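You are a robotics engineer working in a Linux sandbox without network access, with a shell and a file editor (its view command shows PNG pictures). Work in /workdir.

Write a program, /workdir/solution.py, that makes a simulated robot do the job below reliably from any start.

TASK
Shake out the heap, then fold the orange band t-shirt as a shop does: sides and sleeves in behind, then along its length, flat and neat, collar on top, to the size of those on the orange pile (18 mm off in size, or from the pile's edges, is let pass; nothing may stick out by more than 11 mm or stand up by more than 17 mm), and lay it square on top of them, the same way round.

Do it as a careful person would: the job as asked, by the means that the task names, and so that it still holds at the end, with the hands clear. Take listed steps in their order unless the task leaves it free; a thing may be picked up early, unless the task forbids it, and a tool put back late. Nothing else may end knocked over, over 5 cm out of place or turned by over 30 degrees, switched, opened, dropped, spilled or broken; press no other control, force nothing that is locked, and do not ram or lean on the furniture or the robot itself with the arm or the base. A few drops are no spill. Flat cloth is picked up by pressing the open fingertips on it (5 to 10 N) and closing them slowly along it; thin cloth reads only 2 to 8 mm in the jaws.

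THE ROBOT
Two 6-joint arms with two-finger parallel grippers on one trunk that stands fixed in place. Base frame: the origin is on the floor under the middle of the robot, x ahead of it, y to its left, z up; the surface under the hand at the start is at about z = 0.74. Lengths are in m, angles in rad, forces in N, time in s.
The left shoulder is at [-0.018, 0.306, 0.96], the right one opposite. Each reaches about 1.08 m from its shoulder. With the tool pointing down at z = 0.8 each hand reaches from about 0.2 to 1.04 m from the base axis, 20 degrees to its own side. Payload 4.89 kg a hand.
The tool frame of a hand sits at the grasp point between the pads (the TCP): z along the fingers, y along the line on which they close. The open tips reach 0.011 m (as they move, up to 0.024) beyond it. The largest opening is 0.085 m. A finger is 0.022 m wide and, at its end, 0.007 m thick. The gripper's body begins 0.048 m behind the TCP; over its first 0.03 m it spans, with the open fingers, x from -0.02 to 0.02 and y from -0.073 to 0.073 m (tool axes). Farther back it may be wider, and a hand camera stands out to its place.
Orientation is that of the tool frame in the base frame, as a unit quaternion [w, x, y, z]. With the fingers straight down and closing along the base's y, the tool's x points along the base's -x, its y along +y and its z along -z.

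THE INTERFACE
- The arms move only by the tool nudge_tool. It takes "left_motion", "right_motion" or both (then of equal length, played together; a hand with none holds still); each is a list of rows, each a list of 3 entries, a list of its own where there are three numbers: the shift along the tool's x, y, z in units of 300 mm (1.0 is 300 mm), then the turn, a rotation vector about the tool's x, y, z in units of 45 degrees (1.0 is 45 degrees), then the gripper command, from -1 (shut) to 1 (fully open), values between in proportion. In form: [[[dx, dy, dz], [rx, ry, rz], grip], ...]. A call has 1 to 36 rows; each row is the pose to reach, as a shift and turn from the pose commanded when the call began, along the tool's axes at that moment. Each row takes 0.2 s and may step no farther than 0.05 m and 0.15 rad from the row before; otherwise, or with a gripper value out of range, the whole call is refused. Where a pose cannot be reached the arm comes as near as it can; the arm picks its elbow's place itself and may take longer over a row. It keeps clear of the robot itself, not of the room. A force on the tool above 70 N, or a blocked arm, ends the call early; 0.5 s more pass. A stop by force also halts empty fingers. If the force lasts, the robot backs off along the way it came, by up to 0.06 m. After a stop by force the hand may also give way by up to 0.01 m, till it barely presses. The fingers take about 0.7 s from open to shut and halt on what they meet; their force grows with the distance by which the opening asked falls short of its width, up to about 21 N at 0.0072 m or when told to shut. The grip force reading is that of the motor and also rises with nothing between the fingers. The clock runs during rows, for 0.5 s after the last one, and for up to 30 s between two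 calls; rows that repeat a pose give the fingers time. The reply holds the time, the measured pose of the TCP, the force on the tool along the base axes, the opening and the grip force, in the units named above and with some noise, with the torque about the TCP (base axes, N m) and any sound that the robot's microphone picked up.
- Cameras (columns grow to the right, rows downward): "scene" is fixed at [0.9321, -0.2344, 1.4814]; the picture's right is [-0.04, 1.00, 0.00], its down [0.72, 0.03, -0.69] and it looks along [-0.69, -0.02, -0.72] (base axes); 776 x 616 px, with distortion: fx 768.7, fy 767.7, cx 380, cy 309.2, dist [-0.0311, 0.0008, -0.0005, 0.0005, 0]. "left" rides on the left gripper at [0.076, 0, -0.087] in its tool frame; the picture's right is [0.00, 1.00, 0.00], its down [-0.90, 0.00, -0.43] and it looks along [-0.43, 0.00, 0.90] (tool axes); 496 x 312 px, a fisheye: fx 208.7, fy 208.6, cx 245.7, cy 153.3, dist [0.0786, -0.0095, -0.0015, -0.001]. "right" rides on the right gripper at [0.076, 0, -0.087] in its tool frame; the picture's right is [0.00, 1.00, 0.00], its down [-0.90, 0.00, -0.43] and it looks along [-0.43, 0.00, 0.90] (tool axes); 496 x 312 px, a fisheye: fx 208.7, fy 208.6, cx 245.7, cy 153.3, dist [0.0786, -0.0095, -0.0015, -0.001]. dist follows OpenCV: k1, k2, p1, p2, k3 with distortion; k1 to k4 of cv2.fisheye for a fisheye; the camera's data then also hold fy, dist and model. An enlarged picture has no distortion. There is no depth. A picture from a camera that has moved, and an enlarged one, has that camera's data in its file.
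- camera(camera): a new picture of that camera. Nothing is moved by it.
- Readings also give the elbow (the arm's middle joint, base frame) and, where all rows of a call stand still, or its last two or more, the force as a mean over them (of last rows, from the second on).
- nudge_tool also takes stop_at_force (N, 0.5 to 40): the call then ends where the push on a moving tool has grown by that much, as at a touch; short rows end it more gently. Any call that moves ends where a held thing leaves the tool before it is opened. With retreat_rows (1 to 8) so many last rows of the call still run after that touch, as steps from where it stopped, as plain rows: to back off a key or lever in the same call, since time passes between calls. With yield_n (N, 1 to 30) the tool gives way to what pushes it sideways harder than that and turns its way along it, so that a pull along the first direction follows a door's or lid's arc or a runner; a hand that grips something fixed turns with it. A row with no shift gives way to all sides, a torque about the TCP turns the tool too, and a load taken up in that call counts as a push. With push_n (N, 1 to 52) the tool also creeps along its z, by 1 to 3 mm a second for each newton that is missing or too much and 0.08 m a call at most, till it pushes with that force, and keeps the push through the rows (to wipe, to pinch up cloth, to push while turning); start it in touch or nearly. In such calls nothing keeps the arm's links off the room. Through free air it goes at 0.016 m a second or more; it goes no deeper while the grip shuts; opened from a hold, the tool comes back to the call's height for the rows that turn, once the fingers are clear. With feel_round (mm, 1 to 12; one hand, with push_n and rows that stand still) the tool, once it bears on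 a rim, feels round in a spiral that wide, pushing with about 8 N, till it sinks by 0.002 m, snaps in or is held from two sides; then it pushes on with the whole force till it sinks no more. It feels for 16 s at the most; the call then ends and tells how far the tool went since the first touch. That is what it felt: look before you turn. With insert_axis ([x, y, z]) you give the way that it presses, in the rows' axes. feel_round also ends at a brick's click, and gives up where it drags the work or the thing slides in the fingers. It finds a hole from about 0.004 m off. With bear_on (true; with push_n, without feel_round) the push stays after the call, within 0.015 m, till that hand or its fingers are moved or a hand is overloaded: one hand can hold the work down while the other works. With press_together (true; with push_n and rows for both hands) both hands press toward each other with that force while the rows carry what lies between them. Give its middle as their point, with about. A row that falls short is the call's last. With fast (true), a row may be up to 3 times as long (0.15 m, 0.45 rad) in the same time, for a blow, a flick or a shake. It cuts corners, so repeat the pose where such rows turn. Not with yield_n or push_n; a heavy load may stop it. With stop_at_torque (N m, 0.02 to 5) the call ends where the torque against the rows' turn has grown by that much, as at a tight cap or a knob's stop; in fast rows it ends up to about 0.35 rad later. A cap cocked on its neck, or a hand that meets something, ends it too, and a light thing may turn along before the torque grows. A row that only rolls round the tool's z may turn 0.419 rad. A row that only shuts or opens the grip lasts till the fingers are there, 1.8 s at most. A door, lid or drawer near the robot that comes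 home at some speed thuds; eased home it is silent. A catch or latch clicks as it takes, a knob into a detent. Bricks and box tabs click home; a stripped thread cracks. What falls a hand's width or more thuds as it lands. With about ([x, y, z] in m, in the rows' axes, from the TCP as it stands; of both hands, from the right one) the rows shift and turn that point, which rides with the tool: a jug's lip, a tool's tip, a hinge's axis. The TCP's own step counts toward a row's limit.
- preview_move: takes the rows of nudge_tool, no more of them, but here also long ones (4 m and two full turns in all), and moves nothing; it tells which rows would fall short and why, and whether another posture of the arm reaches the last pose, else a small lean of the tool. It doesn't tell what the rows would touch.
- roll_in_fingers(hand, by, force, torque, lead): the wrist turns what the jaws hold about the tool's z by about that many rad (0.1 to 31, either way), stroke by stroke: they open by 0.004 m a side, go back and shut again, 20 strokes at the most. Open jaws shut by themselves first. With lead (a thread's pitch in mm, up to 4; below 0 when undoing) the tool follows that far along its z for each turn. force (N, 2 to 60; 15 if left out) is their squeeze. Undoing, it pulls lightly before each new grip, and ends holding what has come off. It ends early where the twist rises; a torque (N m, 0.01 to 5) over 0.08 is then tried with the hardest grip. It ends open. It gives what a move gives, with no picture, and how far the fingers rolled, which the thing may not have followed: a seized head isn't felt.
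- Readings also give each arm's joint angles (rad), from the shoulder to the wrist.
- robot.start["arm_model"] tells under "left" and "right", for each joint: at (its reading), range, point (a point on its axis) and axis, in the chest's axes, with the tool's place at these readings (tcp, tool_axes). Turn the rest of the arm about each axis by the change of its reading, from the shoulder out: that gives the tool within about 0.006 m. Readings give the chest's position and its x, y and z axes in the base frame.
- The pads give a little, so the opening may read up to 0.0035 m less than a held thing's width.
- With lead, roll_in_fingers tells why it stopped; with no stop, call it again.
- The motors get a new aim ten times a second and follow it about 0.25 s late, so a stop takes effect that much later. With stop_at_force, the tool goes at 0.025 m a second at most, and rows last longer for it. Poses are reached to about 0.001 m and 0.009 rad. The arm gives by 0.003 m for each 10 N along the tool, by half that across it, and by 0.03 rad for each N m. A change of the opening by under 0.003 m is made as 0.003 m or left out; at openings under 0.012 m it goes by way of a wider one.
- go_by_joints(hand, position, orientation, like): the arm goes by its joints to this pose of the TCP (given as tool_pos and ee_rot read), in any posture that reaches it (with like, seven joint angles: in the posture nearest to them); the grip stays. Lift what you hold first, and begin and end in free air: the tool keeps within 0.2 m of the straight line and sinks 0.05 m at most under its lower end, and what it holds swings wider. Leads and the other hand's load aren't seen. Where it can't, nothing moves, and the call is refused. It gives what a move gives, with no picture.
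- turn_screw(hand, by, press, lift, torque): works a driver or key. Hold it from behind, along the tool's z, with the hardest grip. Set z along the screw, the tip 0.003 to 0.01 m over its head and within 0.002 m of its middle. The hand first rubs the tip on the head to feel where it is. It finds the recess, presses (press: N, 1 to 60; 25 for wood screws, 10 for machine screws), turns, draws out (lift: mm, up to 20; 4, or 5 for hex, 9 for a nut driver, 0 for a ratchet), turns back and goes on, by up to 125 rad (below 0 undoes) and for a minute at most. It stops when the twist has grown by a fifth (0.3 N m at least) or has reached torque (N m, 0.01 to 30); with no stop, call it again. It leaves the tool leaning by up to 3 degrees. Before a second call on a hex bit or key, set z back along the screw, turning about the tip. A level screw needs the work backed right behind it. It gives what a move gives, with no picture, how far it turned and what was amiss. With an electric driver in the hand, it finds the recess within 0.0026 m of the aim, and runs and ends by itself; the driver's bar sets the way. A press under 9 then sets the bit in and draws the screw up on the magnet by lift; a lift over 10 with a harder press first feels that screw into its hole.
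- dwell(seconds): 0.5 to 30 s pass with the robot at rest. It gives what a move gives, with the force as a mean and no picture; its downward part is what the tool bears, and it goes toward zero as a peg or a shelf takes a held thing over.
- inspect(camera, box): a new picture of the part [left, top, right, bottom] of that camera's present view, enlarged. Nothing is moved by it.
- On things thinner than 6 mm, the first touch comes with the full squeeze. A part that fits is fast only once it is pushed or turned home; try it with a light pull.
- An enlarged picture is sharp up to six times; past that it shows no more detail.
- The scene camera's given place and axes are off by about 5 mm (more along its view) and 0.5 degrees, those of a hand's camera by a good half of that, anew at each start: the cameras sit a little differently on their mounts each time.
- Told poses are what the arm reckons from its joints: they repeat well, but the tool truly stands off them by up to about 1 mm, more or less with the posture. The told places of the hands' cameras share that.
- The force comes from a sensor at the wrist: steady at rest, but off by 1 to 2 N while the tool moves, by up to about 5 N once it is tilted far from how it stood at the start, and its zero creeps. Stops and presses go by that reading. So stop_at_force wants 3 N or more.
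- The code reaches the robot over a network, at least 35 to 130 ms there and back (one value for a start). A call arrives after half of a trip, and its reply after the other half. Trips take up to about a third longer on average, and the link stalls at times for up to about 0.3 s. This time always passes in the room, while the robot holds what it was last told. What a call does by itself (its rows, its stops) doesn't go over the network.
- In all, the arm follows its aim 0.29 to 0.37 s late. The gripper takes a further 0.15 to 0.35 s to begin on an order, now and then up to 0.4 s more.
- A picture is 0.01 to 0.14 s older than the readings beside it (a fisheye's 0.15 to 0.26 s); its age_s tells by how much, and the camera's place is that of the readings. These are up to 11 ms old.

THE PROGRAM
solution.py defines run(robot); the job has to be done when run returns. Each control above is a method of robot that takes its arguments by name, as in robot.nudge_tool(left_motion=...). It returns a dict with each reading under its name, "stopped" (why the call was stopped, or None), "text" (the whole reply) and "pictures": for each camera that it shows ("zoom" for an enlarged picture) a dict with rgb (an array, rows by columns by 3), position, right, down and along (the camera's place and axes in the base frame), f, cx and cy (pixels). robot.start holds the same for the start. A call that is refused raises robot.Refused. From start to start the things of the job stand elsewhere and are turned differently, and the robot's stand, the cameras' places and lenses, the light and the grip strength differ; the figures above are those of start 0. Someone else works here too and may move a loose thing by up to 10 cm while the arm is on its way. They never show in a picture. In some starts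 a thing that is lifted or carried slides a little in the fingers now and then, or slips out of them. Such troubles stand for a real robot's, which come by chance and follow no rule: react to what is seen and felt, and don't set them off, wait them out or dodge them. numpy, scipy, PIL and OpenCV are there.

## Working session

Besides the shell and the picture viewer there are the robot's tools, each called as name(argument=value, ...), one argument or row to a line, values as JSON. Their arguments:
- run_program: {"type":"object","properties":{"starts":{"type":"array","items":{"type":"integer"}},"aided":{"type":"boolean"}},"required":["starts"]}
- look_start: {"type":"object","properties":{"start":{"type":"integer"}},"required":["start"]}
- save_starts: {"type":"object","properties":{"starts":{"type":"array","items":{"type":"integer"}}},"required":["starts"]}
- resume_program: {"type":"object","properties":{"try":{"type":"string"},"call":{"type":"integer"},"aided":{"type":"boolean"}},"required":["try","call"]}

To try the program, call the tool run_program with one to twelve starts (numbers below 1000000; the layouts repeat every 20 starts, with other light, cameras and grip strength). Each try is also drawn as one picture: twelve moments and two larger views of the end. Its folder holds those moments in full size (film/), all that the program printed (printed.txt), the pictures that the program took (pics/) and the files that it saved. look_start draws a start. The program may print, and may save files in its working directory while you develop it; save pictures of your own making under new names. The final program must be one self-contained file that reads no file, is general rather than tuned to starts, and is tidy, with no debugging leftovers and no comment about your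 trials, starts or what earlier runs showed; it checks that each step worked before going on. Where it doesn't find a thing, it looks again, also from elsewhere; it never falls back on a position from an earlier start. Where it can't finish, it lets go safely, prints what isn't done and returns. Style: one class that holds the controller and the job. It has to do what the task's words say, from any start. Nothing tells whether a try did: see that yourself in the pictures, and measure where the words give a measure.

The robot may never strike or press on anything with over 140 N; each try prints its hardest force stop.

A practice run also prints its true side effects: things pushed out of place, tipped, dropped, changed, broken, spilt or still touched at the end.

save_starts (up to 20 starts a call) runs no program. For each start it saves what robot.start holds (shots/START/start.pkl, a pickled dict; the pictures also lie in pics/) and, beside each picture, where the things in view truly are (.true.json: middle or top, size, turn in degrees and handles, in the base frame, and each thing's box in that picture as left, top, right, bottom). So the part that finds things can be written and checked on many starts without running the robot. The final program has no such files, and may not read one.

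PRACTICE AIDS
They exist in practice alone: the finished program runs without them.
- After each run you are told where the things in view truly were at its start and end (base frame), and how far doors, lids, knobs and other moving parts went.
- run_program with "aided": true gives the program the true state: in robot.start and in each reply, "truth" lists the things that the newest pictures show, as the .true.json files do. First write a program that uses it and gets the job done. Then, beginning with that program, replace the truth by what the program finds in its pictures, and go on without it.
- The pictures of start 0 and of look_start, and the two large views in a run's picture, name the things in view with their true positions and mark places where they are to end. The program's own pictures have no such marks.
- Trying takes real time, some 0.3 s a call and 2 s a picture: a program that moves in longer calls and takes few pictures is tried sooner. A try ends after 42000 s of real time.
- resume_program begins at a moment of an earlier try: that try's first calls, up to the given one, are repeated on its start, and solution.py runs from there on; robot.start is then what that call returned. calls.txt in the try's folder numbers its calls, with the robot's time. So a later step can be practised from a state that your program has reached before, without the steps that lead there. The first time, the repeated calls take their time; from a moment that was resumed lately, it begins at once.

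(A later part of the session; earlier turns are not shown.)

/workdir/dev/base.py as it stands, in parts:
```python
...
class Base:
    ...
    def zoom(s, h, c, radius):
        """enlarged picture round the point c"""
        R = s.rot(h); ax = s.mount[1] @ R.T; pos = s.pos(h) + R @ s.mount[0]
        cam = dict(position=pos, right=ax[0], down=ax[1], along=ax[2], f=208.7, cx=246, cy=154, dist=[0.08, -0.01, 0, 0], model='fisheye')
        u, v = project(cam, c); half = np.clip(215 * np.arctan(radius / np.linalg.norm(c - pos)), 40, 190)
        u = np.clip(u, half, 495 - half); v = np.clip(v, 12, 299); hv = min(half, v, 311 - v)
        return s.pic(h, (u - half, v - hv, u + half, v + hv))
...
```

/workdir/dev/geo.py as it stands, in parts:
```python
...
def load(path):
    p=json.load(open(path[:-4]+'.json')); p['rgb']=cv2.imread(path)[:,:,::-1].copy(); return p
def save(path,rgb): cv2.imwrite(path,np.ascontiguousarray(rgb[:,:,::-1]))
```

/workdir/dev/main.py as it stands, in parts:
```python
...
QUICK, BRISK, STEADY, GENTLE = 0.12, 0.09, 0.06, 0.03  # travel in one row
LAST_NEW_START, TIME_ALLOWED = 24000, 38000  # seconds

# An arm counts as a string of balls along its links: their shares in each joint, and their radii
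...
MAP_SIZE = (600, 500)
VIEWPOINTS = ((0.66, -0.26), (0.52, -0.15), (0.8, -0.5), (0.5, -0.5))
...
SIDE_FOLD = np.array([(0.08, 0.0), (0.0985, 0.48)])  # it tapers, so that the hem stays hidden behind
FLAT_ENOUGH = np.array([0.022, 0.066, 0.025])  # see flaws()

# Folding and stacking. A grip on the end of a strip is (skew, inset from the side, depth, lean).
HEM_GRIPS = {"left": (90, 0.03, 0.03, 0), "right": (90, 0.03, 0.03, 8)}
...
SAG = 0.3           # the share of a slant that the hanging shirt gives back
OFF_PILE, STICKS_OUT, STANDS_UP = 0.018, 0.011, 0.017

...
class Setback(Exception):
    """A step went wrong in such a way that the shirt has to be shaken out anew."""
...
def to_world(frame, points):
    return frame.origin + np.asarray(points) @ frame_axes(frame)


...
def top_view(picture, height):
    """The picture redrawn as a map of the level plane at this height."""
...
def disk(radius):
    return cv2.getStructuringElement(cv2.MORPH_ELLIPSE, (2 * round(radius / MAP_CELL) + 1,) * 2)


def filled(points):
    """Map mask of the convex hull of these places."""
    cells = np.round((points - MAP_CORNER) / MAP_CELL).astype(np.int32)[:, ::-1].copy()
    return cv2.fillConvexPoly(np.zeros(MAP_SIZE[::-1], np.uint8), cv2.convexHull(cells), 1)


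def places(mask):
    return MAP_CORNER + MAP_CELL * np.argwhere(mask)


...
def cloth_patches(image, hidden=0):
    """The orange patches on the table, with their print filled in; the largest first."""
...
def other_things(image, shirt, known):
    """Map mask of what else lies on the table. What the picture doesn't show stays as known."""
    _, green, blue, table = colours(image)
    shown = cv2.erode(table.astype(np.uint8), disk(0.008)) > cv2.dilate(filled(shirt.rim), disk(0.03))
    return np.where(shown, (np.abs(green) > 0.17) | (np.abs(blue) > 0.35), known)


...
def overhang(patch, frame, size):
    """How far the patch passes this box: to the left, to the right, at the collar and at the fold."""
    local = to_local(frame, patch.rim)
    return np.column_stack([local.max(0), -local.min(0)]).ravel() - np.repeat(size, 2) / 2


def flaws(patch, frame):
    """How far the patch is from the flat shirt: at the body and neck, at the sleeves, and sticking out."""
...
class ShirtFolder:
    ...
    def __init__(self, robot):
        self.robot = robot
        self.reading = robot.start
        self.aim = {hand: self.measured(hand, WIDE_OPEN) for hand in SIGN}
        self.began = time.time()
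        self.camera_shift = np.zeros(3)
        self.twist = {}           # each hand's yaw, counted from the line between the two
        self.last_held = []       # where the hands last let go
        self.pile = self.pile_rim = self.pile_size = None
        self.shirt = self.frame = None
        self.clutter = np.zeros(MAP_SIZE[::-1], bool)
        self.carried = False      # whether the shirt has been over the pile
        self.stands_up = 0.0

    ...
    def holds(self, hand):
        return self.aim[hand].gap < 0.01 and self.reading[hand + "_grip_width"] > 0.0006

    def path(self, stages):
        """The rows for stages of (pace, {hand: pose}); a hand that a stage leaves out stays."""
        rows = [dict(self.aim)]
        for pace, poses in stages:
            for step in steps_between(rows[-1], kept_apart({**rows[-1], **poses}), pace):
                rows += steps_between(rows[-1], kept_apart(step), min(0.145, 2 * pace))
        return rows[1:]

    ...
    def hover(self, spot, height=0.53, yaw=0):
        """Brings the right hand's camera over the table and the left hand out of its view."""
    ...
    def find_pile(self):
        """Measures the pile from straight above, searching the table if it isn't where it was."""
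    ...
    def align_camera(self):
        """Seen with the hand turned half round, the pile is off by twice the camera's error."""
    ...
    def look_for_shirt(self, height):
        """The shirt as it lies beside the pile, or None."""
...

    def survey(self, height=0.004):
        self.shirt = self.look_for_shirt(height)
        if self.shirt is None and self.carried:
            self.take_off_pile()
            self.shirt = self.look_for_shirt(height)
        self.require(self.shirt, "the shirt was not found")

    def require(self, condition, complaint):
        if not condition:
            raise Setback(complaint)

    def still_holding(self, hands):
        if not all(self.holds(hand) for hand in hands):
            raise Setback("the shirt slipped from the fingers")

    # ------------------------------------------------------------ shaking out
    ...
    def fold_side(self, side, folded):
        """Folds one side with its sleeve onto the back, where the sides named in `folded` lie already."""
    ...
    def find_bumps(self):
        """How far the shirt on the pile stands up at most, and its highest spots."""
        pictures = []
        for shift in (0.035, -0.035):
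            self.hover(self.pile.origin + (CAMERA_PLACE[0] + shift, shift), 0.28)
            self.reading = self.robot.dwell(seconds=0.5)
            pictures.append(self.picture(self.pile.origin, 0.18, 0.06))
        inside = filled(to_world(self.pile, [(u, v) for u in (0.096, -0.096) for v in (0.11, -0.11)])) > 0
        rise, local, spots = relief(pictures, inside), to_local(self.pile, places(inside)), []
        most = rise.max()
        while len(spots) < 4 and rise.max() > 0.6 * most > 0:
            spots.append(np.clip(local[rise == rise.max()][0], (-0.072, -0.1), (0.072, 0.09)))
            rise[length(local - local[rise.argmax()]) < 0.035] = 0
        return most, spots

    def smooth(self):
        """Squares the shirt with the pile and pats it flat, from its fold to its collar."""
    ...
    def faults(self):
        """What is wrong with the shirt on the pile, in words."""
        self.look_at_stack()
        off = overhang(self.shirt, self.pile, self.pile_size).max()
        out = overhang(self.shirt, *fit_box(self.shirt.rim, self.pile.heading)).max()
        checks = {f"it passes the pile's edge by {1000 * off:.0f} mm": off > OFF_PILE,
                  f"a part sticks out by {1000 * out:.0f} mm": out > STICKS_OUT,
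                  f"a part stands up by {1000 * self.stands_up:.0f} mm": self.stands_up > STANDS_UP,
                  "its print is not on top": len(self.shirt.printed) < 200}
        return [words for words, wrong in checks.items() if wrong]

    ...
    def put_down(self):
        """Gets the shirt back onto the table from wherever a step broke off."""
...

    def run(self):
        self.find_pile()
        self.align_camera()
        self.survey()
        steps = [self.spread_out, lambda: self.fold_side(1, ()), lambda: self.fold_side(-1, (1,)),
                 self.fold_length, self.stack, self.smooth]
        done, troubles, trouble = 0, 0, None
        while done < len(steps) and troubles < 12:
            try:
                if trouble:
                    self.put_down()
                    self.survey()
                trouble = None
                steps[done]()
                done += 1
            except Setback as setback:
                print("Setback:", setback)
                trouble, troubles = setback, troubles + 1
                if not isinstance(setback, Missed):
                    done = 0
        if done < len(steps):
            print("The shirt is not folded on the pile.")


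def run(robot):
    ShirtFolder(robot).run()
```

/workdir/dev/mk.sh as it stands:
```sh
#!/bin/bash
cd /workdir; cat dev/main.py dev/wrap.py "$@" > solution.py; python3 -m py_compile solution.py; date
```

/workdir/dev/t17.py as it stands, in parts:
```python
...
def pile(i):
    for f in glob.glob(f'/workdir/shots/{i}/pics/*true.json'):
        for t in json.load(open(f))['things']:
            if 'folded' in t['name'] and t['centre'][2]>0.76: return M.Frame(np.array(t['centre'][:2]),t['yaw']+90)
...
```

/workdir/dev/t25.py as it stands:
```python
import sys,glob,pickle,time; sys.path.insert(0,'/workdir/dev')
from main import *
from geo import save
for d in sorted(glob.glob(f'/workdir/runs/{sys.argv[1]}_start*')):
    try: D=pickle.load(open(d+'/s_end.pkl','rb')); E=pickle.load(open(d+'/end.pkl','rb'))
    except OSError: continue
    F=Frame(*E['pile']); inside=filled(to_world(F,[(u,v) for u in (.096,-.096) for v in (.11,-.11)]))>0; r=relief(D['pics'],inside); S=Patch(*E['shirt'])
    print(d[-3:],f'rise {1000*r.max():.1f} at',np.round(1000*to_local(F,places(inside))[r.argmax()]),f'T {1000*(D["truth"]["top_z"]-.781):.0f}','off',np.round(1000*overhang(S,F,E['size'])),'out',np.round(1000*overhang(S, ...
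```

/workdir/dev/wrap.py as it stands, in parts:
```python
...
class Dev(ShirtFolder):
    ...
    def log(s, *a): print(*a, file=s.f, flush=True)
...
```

View /workdir/dev/o.png

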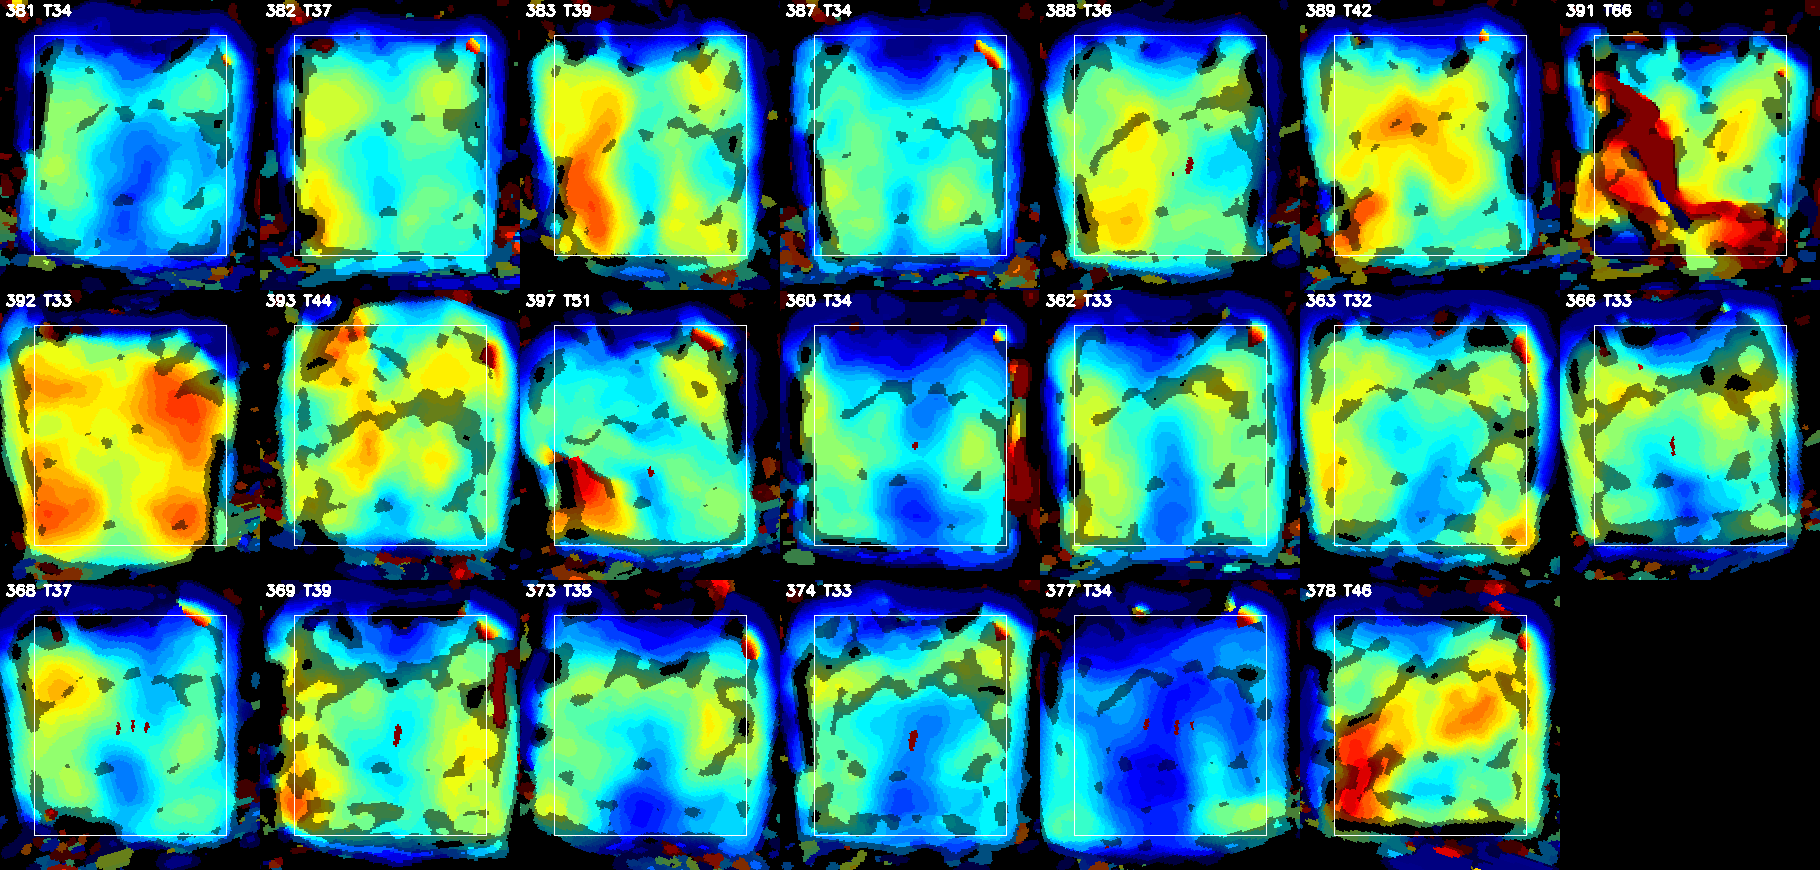

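```bash
cd /workdir; python3 - <<'EOF'
import re
s=open('dev/main.py').read()
s=s.replace('''        inside = filled(to_world(self.pile, [(u, v) for u in (0.096, -0.096) for v in (0.11, -0.11)])) > 0
''','''        inside = filled(to_world(self.pile, np.vstack([CHEST, CHEST * (-1, 1)]))) > 0
''')
s=s.replace('''FLAT_ENOUGH = np.array([0.022, 0.066, 0.025])  # see flaws()
''','''FLAT_ENOUGH = np.array([0.022, 0.066, 0.025])  # see flaws()
CHEST = np.array([(0.09, -0.108), (0.09, 0.06), (0.055, 0.092)])  # half of the folded shirt's top
''')
open('dev/main.py','w').write(s)
t=open('dev/t25.py').read()
t=t.replace("[(u,v) for u in (.096,-.096) for v in (.11,-.11)]","np.vstack([CHEST, CHEST * (-1, 1)])")
open('dev/t25.py','w').write(t)
EOF
python3 dev/t25.py 016; python3 dev/t25.py 015; ls runs/016_start397 runs/016_start397/pics | head -120; sed -n 1,60p dev/geo.py
```

```text
381 rise 10.5 at [ 78. -30.] T 34 off [ 7.  7. 20.  6.] out [1. 1. 8. 1.] [0.204 0.228] 1645
382 rise 10.5 at [  68. -100.] T 37 off [ 5. -2.  8.  8.] out [0. 0. 8. 0.] [0.207 0.231] 1706
383 rise 12.0 at [ 54. -92.] T 39 off [12. -4.  1. 10.] out [1. 1. 4. 2.] [0.208 0.232] 1671
387 rise 6.0 at [-41. -74.] T 34 off [9. 5. 9. 8.] out [1. 4. 5. 1.] [0.206 0.229] 1403
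388 rise 9.0 at [ 41. -96.] T 36 off [16. -4.  4. 13.] out [3. 1. 7. 2.] [0.207 0.231] 1714
389 rise 10.5 at [ 79. -97.] T 42 off [18. -2. 11.  4.] out [1. 2. 4. 1.] [0.207 0.231] 1476
391 rise 34.5 at [51.  2.] T 66 off [17.  5. -2.  9.] out [3. 1. 5. 3.] [0.207 0.231] 884
392 rise 7.5 at [-64.  13.] T 33 off [24. -2.  5. 13.] out [ 2.  2. 10.  2.] [0.211 0.235] 1718
393 rise 9.0 at [59. 75.] T 44 off [ 5. 14. 16. -4.] out [1. 2. 7. 2.] [0.208 0.231] 1718
397 rise 24.0 at [ 67. -55.] T 51 off [34. -4.  6.  8.] out [2. 3. 4. 1.] [0.206 0.23 ] 1396
360 rise 9.0 at [-61. -29.] T 34 off [25.  6. 22.  7.] out [3. 0. 8. 0.] [0.205 0.228] 1431
362 rise 7.5 at [  84. -102.] T 33 off [20.  6. 21.  7.] out [3. 3. 6. 1.] [0.206 0.229] 1623
363 rise 10.5 at [ -81. -107.] T 32 off [28. 15. 25.  8.] out [2. 2. 6. 1.] [0.208 0.231] 1769
366 rise 9.0 at [-54.  25.] T 33 off [34. -1. 25.  1.] out [2. 2. 4. 2.] [0.206 0.231] 1790
368 rise 13.5 at [65. 29.] T 37 off [28. -3. 22.  4.] out [4. 3. 7. 1.] [0.205 0.229] 1688
369 rise 10.5 at [ 83. -90.] T 39 off [41. 18. 22.  9.] out [10.  2.  6.  2.] [0.208 0.232] 1479
373 rise 9.0 at [-56. -19.] T 35 off [21. 15. 19.  8.] out [3. 1. 7. 1.] [0.206 0.23 ] 1805
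374 rise 10.5 at [75. 28.] T 33 off [28. 10. 23.  1.] out [8. 4. 9. 1.] [0.205 0.229] 1757
377 rise 15.0 at [ -86. -103.] T 34 off [32. 11. 19. 14.] out [3. 3. 6. 1.] [0.204 0.228] 1673
378 rise 15.0 at [ 82. -88.] T 46 off [40.  6. 16.  0.] out [11.  3.  7.  1.] [0.208 0.232] 1616
runs/016_start397:
calls.txt
end.pkl
film
film.png
laid.pkl
log.txt
pics
printed.txt
s_end.pkl
slid.pkl
solution.py
tucked.pkl
v_0.png
v_1.png
v_10.png
v_11.png
v_12.png
v_2.png
v_3.png
v_4.png
v_5.png
v_6.png
v_7.png
v_8.png
v_9.png
v_P.png
v_Q.png
v_arc.png
v_end.png
v_f1l.png
v_f1r.png
v_h1l.png
v_h1r.png
v_h2l.png
v_h2r.png
v_laid.png
v_o1.png
v_slid.png
v_tucked.png

runs/016_start397/pics:
000_left.json
000_left.png
000_right.json
000_right.png
000_scene.json
000_scene.png
002_zoom.json
002_zoom.png
004_zoom.json
004_zoom.png
008_zoom.json
008_zoom.png
012_zoom.json
012_zoom.png
013_zoom.json
013_zoom.png
023_zoom.json
023_zoom.png
024_zoom.json
024_zoom.png
037_zoom.json
037_zoom.png
038_zoom.json
038_zoom.png
050_zoom.json
050_zoom.png
051_zoom.json
051_zoom.png
063_zoom.json
063_zoom.png
064_zoom.json
064_zoom.png
072_zoom.json
072_zoom.png
073_zoom.json
073_zoom.png
081_zoom.json
081_zoom.png
082_zoom.json
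082_zoom.png
089_zoom.json
089_zoom.png
090_zoom.json
090_zoom.png
099_zoom.json
099_zoom.png
100_zoom.json
100_zoom.png
101_zoom.json
101_zoom.png
103_zoom.json
103_zoom.png
104_zoom.json
104_zoom.png
107_zoom.json
107_zoom.png
108_zoom.json
108_zoom.png
111_zoom.json
111_zoom.png
117_zoom.json
117_zoom.png
118_zoom.json
118_zoom.png
120_zoom.json
120_zoom.png
121_zoom.json
121_zoom.png
125_zoom.json
125_zoom.png
130_zoom.json
130_zoom.png
133_zoom.json
133_zoom.png
136_zoom.json
136_zoom.png
138_zoom.json
138_zoom.png
import numpy as np, cv2, json, pickle
def project(pic, P):
    P=np.asarray(P,float); d=P-np.asarray(pic['position'])
    x=d@np.asarray(pic['right']); y=d@np.asarray(pic['down']); z=d@np.asarray(pic['along'])
    k=pic.get('dist'); model=pic.get('model')
    if model=='fisheye':
        r=np.hypot(x,y)+1e-12; t=np.arctan2(r,z); t2=t*t
        s=t*(1+t2*(k[0]+t2*(k[1]+t2*(k[2]+t2*k[3]))))/r
        u,v=x*s,y*s; ok=t<1.3
    else:
        ok=z>0.02; z=np.where(ok,z,1); u,v=x/z,y/z
        if k is not None:
            r2=u*u+v*v; g=1+r2*(k[0]+r2*(k[1]+r2*k[4])); ok=ok&(r2<1.5)
            u,v=u*g+2*k[2]*u*v+k[3]*(r2+2*u*u), v*g+k[2]*(r2+2*v*v)+2*k[3]*u*v
    U=np.stack([pic['cx']+pic['f']*u,pic['cy']+pic.get('fy',pic['f'])*v],-1)
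    return np.where(ok[...,None],U,-1e4)
def ortho(pic,z=0.742,x0=0.15,x1=1.25,y0=-1.0,y1=0.2,res=0.002):
    X,Y=np.meshgrid(np.arange(x0,x1,res),np.arange(y0,y1,res),indexing='ij')
    U=project(pic,np.stack([X,Y,np.full_like(X,z)],-1)).astype(np.float32)
    return cv2.remap(pic['rgb'],U[...,0],U[...,1],cv2.INTER_LINEAR)
def grid(im,x0=0.15,y0=-1.0,res=0.002,step=0.1):
    im=im.copy(); h,w=im.shape[:2]
    for x in np.arange(np.ceil(x0/step)*step,x0+h*res,step):
        r=int(round((x-x0)/res)); cv2.line(im,(0,r),(8,r),(0,255,0),1); cv2.putText(im,f'{x:.1f}',(10,r+4),0,0.35,(0,255,0))
        for y in np.arange(np.ceil(y0/step)*step,y0+w*res,step):
            c=int(round((y-y0)/res)); cv2.drawMarker(im,(c,r),(0,160,255),cv2.MARKER_CROSS,4,1)
    for y in np.arange(np.ceil(y0/step)*step,y0+w*res,step):
        c=int(round((y-y0)/res)); cv2.putText(im,f'{y:.1f}',(c-12,12),0,0.35,(0,255,0))
    return im
def load(path):
    p=json.load(open(path[:-4]+'.json')); p['rgb']=cv2.imread(path)[:,:,::-1].copy(); return p
def save(path,rgb): cv2.imwrite(path,np.ascontiguousarray(rgb[:,:,::-1]))
```

```bash
cd /workdir; grep -m6 insp runs/016_start397/log.txt; cat > dev/t27.py <<'EOF'
import sys,glob,pickle,time,re; sys.path.insert(0,'/workdir/dev')
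from main import *
from geo import save,load
T=[]
for d in sorted(glob.glob(f'/workdir/runs/{sys.argv[1]}_start*')):
    L=open(d+'/log.txt').read(); ns=[int(n) for n in re.findall(r'#(\d+) .*insp picture<picture',L)]
    pics=[]
    for n in re.findall(r'== \d+ \w+ pic (\d+)',L): pics.append(int(n)-1)
    try: E=pickle.load(open(d+'/end.pkl','rb'))
    except OSError: continue
    hidden=cv2.dilate(filled(E['rim']),disk(0.018)); known=np.zeros(MAP_SIZE[::-1],bool); ever=known.copy(); msg=''
    for n in pics:
        t0=time.time(); im=top_view(load(f'{d}/pics/{n:03d}_zoom.png'),0.004); P=cloth_patches(im,hidden)
        if not P: continue
        known=other_things(im,P[0],known); ever|=known; C=places(known)
        mid=np.sum((C[:,1]<0.02)&(C[:,1]>-0.46)&(C[:,0]>0.3)&(C[:,0]<1.0)); msg+=f' {mid}'; last=im
        if n==pics[2]: show=im.copy()
    show[ever]=(show[ever]*0.3+np.array((0,180,180))).astype('u1'); T.append(cv2.resize(show,None,fx=.66,fy=.66,interpolation=cv2.INTER_AREA)); print(d[-3:],msg,round(time.time()-t0,2))
while len(T)%5: T.append(0*T[0])
save('/workdir/dev/o.png',np.vstack([np.hstack(T[i:i+5]) for i in range(0,len(T),5)]))
EOF
python3 dev/t27.py 016
```

```text
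#2 [8] t=2.2 insp picture<picture(0)  
#4 [15] t=4.2 insp picture<picture(0)  
#7 [32] t=9.6 insp picture<picture(0)  
#10 [47] t=14.1 insp picture<picture(0)  
#11 [49] t=14.1 insp picture<picture(0)  
#19 [696] t=31.9 insp picture<picture(0)  Traceback (most recent call last):
  File "/workdir/dev/t27.py", line 13, in <module>
    t0=time.time(); im=top_view(load(f'{d}/pics/{n:03d}_zoom.png'),0.004); P=cloth_patches(im,hidden)
                                ~~~~^^^^^^^^^^^^^^^^^^^^^^^^^^^^^^
  File "/workdir/dev/geo.py", line 31, in load
    p=json.load(open(path[:-4]+'.json')); p['rgb']=cv2.imread(path)[:,:,::-1].copy(); return p
                ~~~~^^^^^^^^^^^^^^^^^^^
FileNotFoundError: [Errno 2] No such file or directory: '/workdir/runs/016_start381/pics/010_zoom.json'
```

View /workdir/dev/o.png

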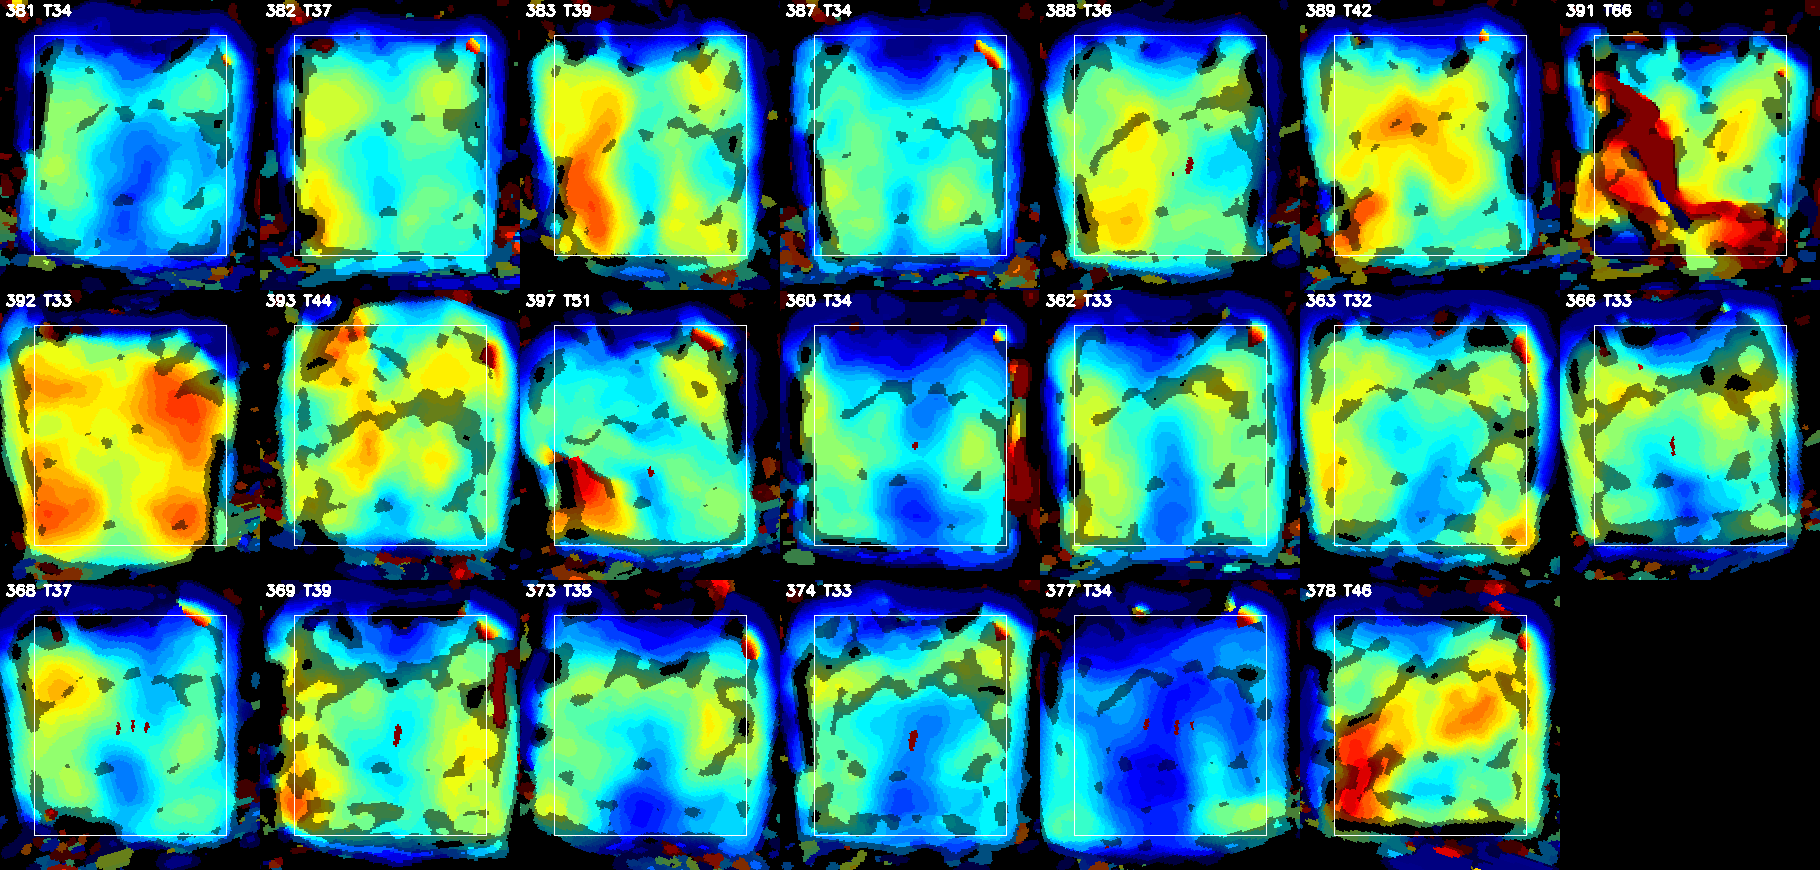

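```bash
cd /workdir; python3 - <<'EOF'
t=open('dev/t27.py').read()
t=t.replace("    for n in re.findall(r'== \\d+ \\w+ pic (\\d+)',L): pics.append(int(n)-1)\n","""    import json,os
    for f in sorted(glob.glob(d+'/pics/*zoom.json')):
        n=int(f.split('/')[-1][:3]); j=json.load(open(f))
        if os.path.exists(f'{d}/pics/{n+1:03d}_zoom.json') and j['position'][2]>1.33 and abs(j['position'][1]+0.26)<0.01: pics.append(n)
""")
open('dev/t27.py','w').write(t)
EOF
python3 dev/t27.py 016
```

```text
381  32 19 38 0 27 16 13 29 23 27 23 28 0.17
382  2 0 0 0 0 0 0 1 0 0 0 0.13
383  0 0 0 0 0 0 0 0 0 0 0 0 0 0.13
387  0 0 0 0 0 0 0 35 5 0 0 2 0 0.12
388  0 0 0 0 0 0 0 0 0 0 0 0 0 0.22
389  0 0 0 0 18 0 0 0 0 0 0 8 5 0.24
391  0 0 0 0 0 0 0 0 0 0 0 0 0 0.26
392  0 0 0 0 0 0 0 0 0 0 0 0 0.19
393  0 0 0 0 0 0 0 0 0 0 0 0 0 0.15
397  0 0 0 0 0 0 0 0 0 0 0 0 389 0.21
```

View /workdir/dev/o.png

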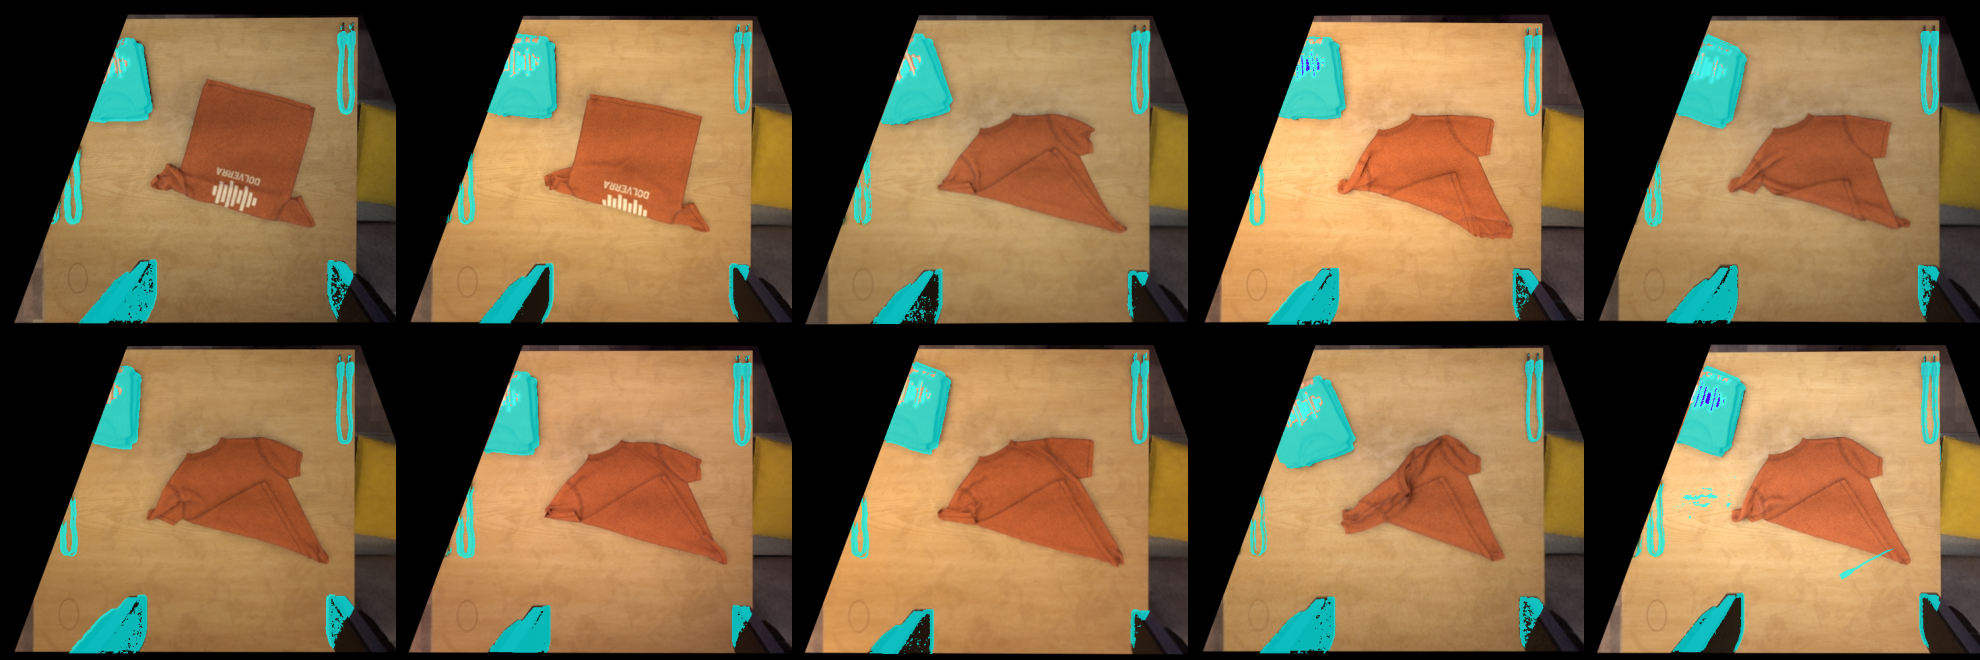

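```bash
cd /workdir; python3 - <<'EOF'
s=open('dev/main.py').read()
i=s.index("    def run(self):\n        self.find_pile()")
j=s.index("def run(robot):")
s=s[:i]+'''    def fold_and_stack(self):
        """Goes through the steps. A missed pinch is tried again; any other setback starts them over."""
        steps = [self.spread_out, lambda: self.fold_side(1, ()), lambda: self.fold_side(-1, (1,)),
                 self.fold_length, self.stack]
        done = misses = 0
        for tries_left in reversed(range(12)):
            try:
                self.put_down()
                self.survey()
                for step in steps[done:]:
                    step()
                    done, misses = done + 1, 0
                return
            except self.troubles as trouble:
                if not tries_left or self.elapsed() > TIME_ALLOWED:
                    raise
                print("Setback:", trouble)
                misses += 1
                if misses > 2 or not isinstance(trouble, Missed):
                    done = misses = 0

    def work(self):
        """Does the job, and over again if the result has faults. Gives the faults that remain."""
        self.find_pile()
        self.align_camera()
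        for tries_left in reversed(range(ATTEMPTS)):
            self.fold_and_stack()
            self.smooth()
            faults = self.faults()
            if not faults or not tries_left or self.elapsed() > LAST_NEW_START:
                return faults
            print("Folding again:", "; ".join(faults))

    def run(self):
        try:
            faults = self.work()
        except self.troubles as trouble:
            faults = [f"the shirt is not neatly on the pile ({trouble})"]
            for step in (self.put_down, self.let_go, lambda: self.hover(VIEWPOINTS[0])):
                with contextlib.suppress(*self.troubles):
                    step()
        print("Not done: " + "; ".join(faults) if faults else "The shirt lies folded on the pile.")


'''+s[j:]
s=s.replace("import re\n","import contextlib\nimport re\n")
s=s.replace("LAST_NEW_START, TIME_ALLOWED = 24000, 38000  # seconds\n","ATTEMPTS = 2\nLAST_NEW_START, TIME_ALLOWED = 24000, 35000  # seconds\n")
s=s.replace('''        self.reading = robot.start
''','''        self.troubles = Setback, robot.Refused
        self.reading = robot.start
''')
s=s.replace('''    def survey(self, height=0.004):
        self.shirt = self.look_for_shirt(height)
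''','''    def survey(self, height=0.004):
        """Finds the shirt on the table, and brings it back there if it lies on the pile."""
        self.require(self.elapsed() < TIME_ALLOWED, "the time is up")
        self.shirt = self.look_for_shirt(height)
''')
s=s.replace('''    def require(self, condition, complaint):
''','''    def elapsed(self):
        return time.time() - self.began

    def require(self, condition, complaint):
''')
s=s.replace('''        off = overhang(self.shirt, self.pile, self.pile_size).max()
''','''        off = overhang(self.shirt, self.pile, self.pile_size + ROUNDED_EDGES).max()
''')
s=s.replace('''OFF_PILE, STICKS_OUT''','''ROUNDED_EDGES = (0.004, 0.01)  # the pile looks this much smaller than it is
OFF_PILE, STICKS_OUT''')
s=s.replace('''        if not all(self.holds(hand) for hand in hands):
            raise Setback("the shirt slipped from the fingers")
''','''        self.require(all(self.holds(hand) for hand in hands), "the shirt slipped from the fingers")
''')
open('dev/main.py','w').write(s)
EOF
python3 -m py_compile dev/main.py; grep -h "SETBACK\|left the" runs/01[2456]_start*/log.txt | cut -c1-150 | sed 's/[0-9]\+/N/g' | sort | uniq -c | sort -rn | head -20; grep -c "SETBACK" runs/01[2456]_start*/log.txt | grep -v ":0"
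```

```text
     56     SETBACK None
      3     ! ['stopped in row N (right hand): the held thing left the tool; the commanded pose is now the measured one']
      2     SETBACK stopped in row N (right hand): the held thing left the tool; the commanded pose is now the measured one
runs/012_start322/log.txt:11
runs/012_start323/log.txt:11
runs/012_start324/log.txt:11
runs/012_start325/log.txt:11
runs/012_start327/log.txt:11
runs/015_start371/log.txt:1
runs/016_start380/log.txt:2
```

```bash
cd /workdir; grep -v "stopped in row" runs/016_start387/log.txt | cut -c1-210 | tail -75
```

```text
#96 [6427] t=185.6 insp fingers<still_holding(0)  
#97 [6438] t=185.6 insp fingers<still_holding(0)  
    HELD [[78,-102,22],[-92,-99,27],[-99,93,15],[97,98,29]] top 43 HhN [[48,96,10],[-42,90,12],[-12,114,2]] pile [0.439, -0.639, 0.771] -86.0
#98 [6606] t=189.3 nudg let_go<stack(6)  l [0.318,-0.549,0.852] F[-1.5,-0.2,1.0] w0.0448 | r [0.313,-0.709,0.848] F[-0.3,-0.7,0.4] w0.0448
#99 [6613] t=191.6 nudg hover<look_down(8)  l [0.5,0.2,1.012] F[-1.2,-0.2,0.3] w0.0851 | r [0.516,-0.638,1.2] F[-0.5,0.4,-0.1] w0.0851
#100 [6615] t=191.6 insp picture<picture(0)  
    == P stack pic 100 0.0468 {"own_corners": [[0.532,-0.582,0.79],[0.534,-0.673,0.79],[0.466,-0.601,0.794],[0.459,-0.657,0.79]],"neck": [0.556,-0.64,0.783],"lies_open": 0.27,"top_z": 0.83,"corners": [[0.345,-0
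    laid [[99,-87,6],[-92,-109,12],[-101,94,10],[97,101,25]] top 49 HhN [[47,96,9],[-44,91,9],[-13,115,2]] pile [0.44, -0.637, 0.771] -85.0
    over laid [3.0, -1.0, 1.0, -4.0]
#101 [6996] t=200.7 nudg pat<smooth(36)  l [0.501,0.2,1.012] F[-1.5,0.2,-0.1] w0.0851 | r [0.507,-0.594,0.806] F[-0.3,0.0,1.8] w0.0851
#102 [7213] t=205.9 nudg pat<smooth(18)  l [0.501,0.199,1.012] F[-1.3,-0.2,0.0] w0.0851 | r [0.392,-0.682,0.84] F[-0.5,0.0,0.6] w0.0851
#103 [7218] t=207.4 nudg hover<look_down(4)  l [0.501,0.199,1.011] F[-0.7,-0.3,-0.1] w0.0851 | r [0.516,-0.638,1.2] F[-0.7,-0.3,1.1] w0.0851
#104 [7220] t=207.4 insp picture<picture(0)  
    == Q smooth pic 104 0.0483 {"own_corners": [[0.532,-0.583,0.79],[0.535,-0.675,0.788],[0.467,-0.598,0.793],[0.46,-0.657,0.789]],"neck": [0.557,-0.643,0.783],"lies_open": 0.27,"top_z": 0.815,"corners": [[0.31
    end [[90,-116,20],[-93,-115,8],[-102,92,6],[102,94,15]] top 34 HhN [[46,96,9],[-46,91,7],[-16,116,2]] pile [0.44, -0.637, 0.771] -85.0
    over end [5.0, 0.0, 1.0, 1.0]
#105 [7226] t=208.7 nudg hover<stereo(2)  l [0.5,0.2,1.01] F[-1.7,-0.3,0.0] w0.0851 | r [0.55,-0.602,1.03] F[-1.0,-0.1,0.8] w0.0851
#106 [7230] t=209.8 dwel stereo<smooth(0)  
#107 [7232] t=209.8 insp picture<picture(0)  
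#108 [7236] t=210.8 nudg hover<stereo(1)  l [0.5,0.2,1.01] F[-0.6,-0.6,0.2] w0.0851 | r [0.479,-0.674,1.029] F[-0.8,-0.7,1.3] w0.0851
#109 [7239] t=211.9 dwel stereo<smooth(0)  
#110 [7241] t=211.9 insp picture<picture(0)  
#111 [7246] t=213.8 nudg oblique<smooth(5)  l [0.5,0.2,1.01] F[-1.1,-0.3,0.0] w0.0851 | r [0.44,-0.44,0.864] F[-2.4,-0.7,1.2] w0.0851
#112 [7248] t=213.8 insp picture<picture(0)  
#113 [7255] t=215.9 nudg hover<smooth(6)  l [0.5,0.2,1.01] F[-1.2,0.1,-0.1] w0.0851 | r [0.44,-0.639,1.05] F[-0.9,0.0,0.8] w0.0851
#114 [7338] t=218.4 nudg slide<smooth(9)  l [0.5,0.2,1.01] F[-0.8,-0.4,-0.3] w0.0851 | r [0.48,-0.643,0.802] F[-0.9,1.9,2.1] w0.0851
#115 [7382] t=219.5 nudg slide<smooth(2)  l [0.5,0.2,1.01] F[-0.9,-0.5,-0.5] w0.0851 | r [0.481,-0.643,0.85] F[-0.1,-0.4,0.7] w0.0851
#116 [7389] t=221.0 nudg hover<look_down(4)  l [0.5,0.2,1.01] F[-1.0,-0.8,0.0] w0.0851 | r [0.515,-0.638,1.199] F[-0.2,0.0,0.8] w0.0851
#117 [7391] t=221.0 insp picture<picture(0)  
    slid [[89,-114,24],[-93,-114,7],[-81,123,14],[97,91,4]] top 36 HhN [[46,97,8],[-46,92,6],[-26,118,2]] pile [0.44, -0.637, 0.771] -85.0
    over slid [4.0, 4.0, 1.0, 3.0]
#118 [7421] t=223.1 nudg pinch<take_off_pile(6)  l [0.5,0.2,1.01] F[-1.0,-0.1,-0.4] w0.0851 | r [0.469,-0.626,0.814] F[-1.2,-0.9,2.1] w0.0504
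#119 [7546] t=225.2 nudg pinch<take_off_pile(7)  l [0.5,0.2,1.01] F[-1.4,0.1,-0.7] w0.0851 | r [0.47,-0.648,0.815] F[-1.1,1.3,4.3] w0.0084
#120 [7770] t=229.5 nudg shake_and_draw_out<take_off_pile(12)  l [0.5,0.2,1.01] F[-1.1,0.0,0.1] w0.0851 | r [0.599,-0.26,1.386] F[-0.5,0.1,-0.1] w0.008
#121 [8124] t=234.8 nudg shake_and_draw_out<take_off_pile(18)  l [0.5,0.201,1.01] F[-1.6,-0.4,0.4] w0.0851 | r [0.83,-0.609,0.784] F[-1.3,-0.1,1.2] w0.008
#122 [8285] t=238.1 nudg let_go<shake_and_draw_out(6)  l [0.5,0.2,1.01] F[-1.4,-0.1,0.0] w0.0851 | r [0.83,-0.61,0.81] F[-0.9,-0.3,0.4] w0.0451
#123 [8298] t=240.1 nudg hover<look_for_shirt(6)  l [0.5,0.2,1.01] F[-1.0,-0.6,0.2] w0.0851 | r [0.66,-0.26,1.279] F[-0.2,0.0,0.0] w0.0851
#124 [8300] t=240.1 insp picture<picture(0)  
#125 [8302] t=240.1 insp picture<picture(0)  
    == 9 take_off pic 125 0.0413 {"own_corners": [[0.725,-0.293,0.742],[0.74,-0.316,0.741],[0.83,-0.59,0.759],[0.824,-0.591,0.748]],"neck": [0.91,-0.611,0.742],"lies_open": 0.25,"top_z": 0.802,"corners": [[0.64
#126 [8303] t=240.1 prev can_pinch<take_two(9)  
#127 [8339] t=243.2 nudg pinch<pinch_pair(9)  l [0.654,-0.314,0.767] F[-1.0,0.1,1.9] w0.0448 | r [0.9,-0.617,0.764] F[-1.7,-0.1,4.6] w0.0444
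#128 [8499] t=246.0 nudg pinch<pinch_pair(7)  l [0.667,-0.323,0.769] F[-3.6,1.6,7.7] w0.0038 | r [0.886,-0.605,0.766] F[-1.2,0.6,6.7] w0.0035
#129 [8678] t=250.2 nudg hang<lay_by_tips(12)  l [0.515,-0.109,1.264] F[-1.0,-0.6,-0.3] w0.0038 | r [0.425,-0.45,1.265] F[-0.5,0.5,0.4] w0.0035
#130 [8801] t=253.2 nudg hang<lay_by_tips(13) STOP l [0.527,-0.065,1.264] F[-2.1,-2.5,-0.2] w0.0038 | r [0.413,-0.495,1.264] F[0.3,1.8,0.0] w0.0035
#131 [9106] t=257.3 nudg lay_away<lay_by_tips(17)  l [0.874,-0.066,0.775] F[-2.4,-1.5,1.7] w0.0038 | r [0.764,-0.491,0.774] F[-0.6,1.2,1.2] w0.0035
#132 [9240] t=259.9 nudg let_go<lay_away(6)  l [0.874,-0.066,0.803] F[-1.5,0.2,0.0] w0.0448 | r [0.764,-0.492,0.8] F[-0.5,0.2,0.4] w0.0451
#133 [9261] t=262.6 nudg hover<look_for_shirt(5)  l [0.503,0.201,1.012] F[-1.0,-0.6,0.4] w0.0851 | r [0.658,-0.261,1.28] F[-0.5,0.3,0.2] w0.0851
#134 [9263] t=262.6 insp picture<picture(0)  
#135 [9265] t=262.6 insp picture<picture(0)  
    == 10 lay_by_tips pic 135 0.1155 {"own_corners": [[0.939,-0.103,0.742],[0.621,-0.035,0.744],[0.523,-0.42,0.745],[0.646,-0.365,0.741]],"neck": [0.774,-0.489,0.747],"lies_open": 0.64,"top_z": 0.78,"corners": 
#136 [9268] t=262.6 prev can_pinch<take_two(7)  
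#137 [9320] t=266.9 nudg pinch<pinch_pair(7)  l [0.917,-0.084,0.767] F[-0.8,0.9,3.1] w0.0444 | r [0.525,-0.405,0.765] F[-0.8,-0.3,0.4] w0.0444
#138 [9416] t=269.0 nudg pinch<pinch_pair(7)  l [0.907,-0.099,0.769] F[-0.5,0.9,5.1] w0.0035 | r [0.542,-0.402,0.766] F[-2.6,-0.8,7.0] w0.0038
#139 [9626] t=272.7 nudg hang<lay_by_tips(10)  l [0.532,-0.051,1.263] F[-1.1,-0.2,-0.1] w0.0032 | r [0.41,-0.51,1.263] F[0.0,0.2,0.3] w0.0035
#140 [9764] t=275.9 nudg hang<lay_by_tips(7) STOP l [0.545,-0.002,1.263] F[-1.5,-1.5,-0.5] w0.0038 | r [0.396,-0.56,1.263] F[0.4,1.9,-0.4] w0.0038
#141 [9920] t=280.0 nudg lay_away<lay_by_tips(17)  l [0.891,-0.006,0.773] F[-2.0,-1.5,0.5] w0.0035 | r [0.746,-0.556,0.772] F[-0.9,1.1,2.8] w0.0038
#142 [10016] t=283.4 nudg let_go<lay_away(6)  l [0.892,-0.006,0.801] F[-1.5,-0.1,0.3] w0.0448 | r [0.746,-0.557,0.799] F[-0.3,0.2,0.0] w0.0451
#143 [10028] t=286.2 nudg hover<look_for_shirt(6)  l [0.5,0.2,1.011] F[-1.0,-0.3,-0.2] w0.0851 | r [0.661,-0.26,1.279] F[-0.5,0.1,0.2] w0.0847
#144 [10029] t=286.2 insp picture<picture(0)  
#145 [10031] t=286.2 insp picture<picture(0)  
    == 11 lay_by_tips pic 145 0.1104 {"own_corners": [[0.892,0.003,0.742],[0.641,-0.185,0.759],[0.762,-0.562,0.753],[0.538,-0.136,0.741]],"neck": [0.559,-0.38,0.743],"lies_open": 0.62,"top_z": 0.771,"corners": 
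#146 [10032] t=286.2 prev can_pinch<take_two(7)  
#147 [10075] t=289.9 nudg pinch<pinch_pair(7)  l [0.543,-0.129,0.766] F[-1.3,0.3,0.1] w0.0441 | r [0.758,-0.552,0.765] F[-0.8,-0.3,2.5] w0.0437
#148 [10146] t=292.1 nudg pinch<pinch_pair(7)  l [0.558,-0.14,0.767] F[-3.4,1.0,7.5] w0.0035 | r [0.752,-0.537,0.768] F[0.6,-2.5,7.0] w0.0049
#149 [10229] t=295.5 nudg hang<lay_by_tips(9)  l [0.527,-0.069,1.264] F[-1.1,-0.9,-0.4] w0.0035 | r [0.414,-0.491,1.263] F[-0.7,0.8,-0.2] w0.0046
#150 [10291] t=298.5 nudg hang<lay_by_tips(9) STOP l [0.539,-0.023,1.264] F[-1.6,-3.3,-0.7] w0.0038 | r [0.401,-0.537,1.263] F[0.3,2.1,-0.3] w0.0038
#151 [10377] t=302.6 nudg lay_away<lay_by_tips(17)  l [0.887,-0.025,0.776] F[-2.2,-1.6,1.2] w0.0038 | r [0.751,-0.537,0.772] F[-0.4,2.1,1.7] w0.0038
#152 [10422] t=305.1 nudg let_go<lay_away(6)  l [0.888,-0.025,0.803] F[-1.9,0.1,-0.3] w0.0448 | r [0.751,-0.538,0.799] F[-0.6,0.1,-0.4] w0.0448
#153 [10437] t=307.1 nudg hover<look_for_shirt(6)  l [0.5,0.2,1.008] F[-1.0,-0.8,0.4] w0.0847 | r [0.66,-0.26,1.278] F[-0.6,-0.8,-0.7] w0.0851
#154 [10439] t=307.1 insp picture<picture(0)  
#155 [10441] t=307.1 insp picture<picture(0)  
    == 12 lay_by_tips pic 155 0.1271 {"own_corners": [[0.564,-0.029,0.745],[0.486,-0.37,0.751],[0.749,-0.537,0.751],[0.881,-0.034,0.741]],"neck": [0.74,-0.264,0.746],"lies_open": 0.71,"top_z": 0.768,"corners": 
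    hem [ 0.523 -0.204] 346 down [140.0, 116.0, 1000.0]
    TIME UP
```

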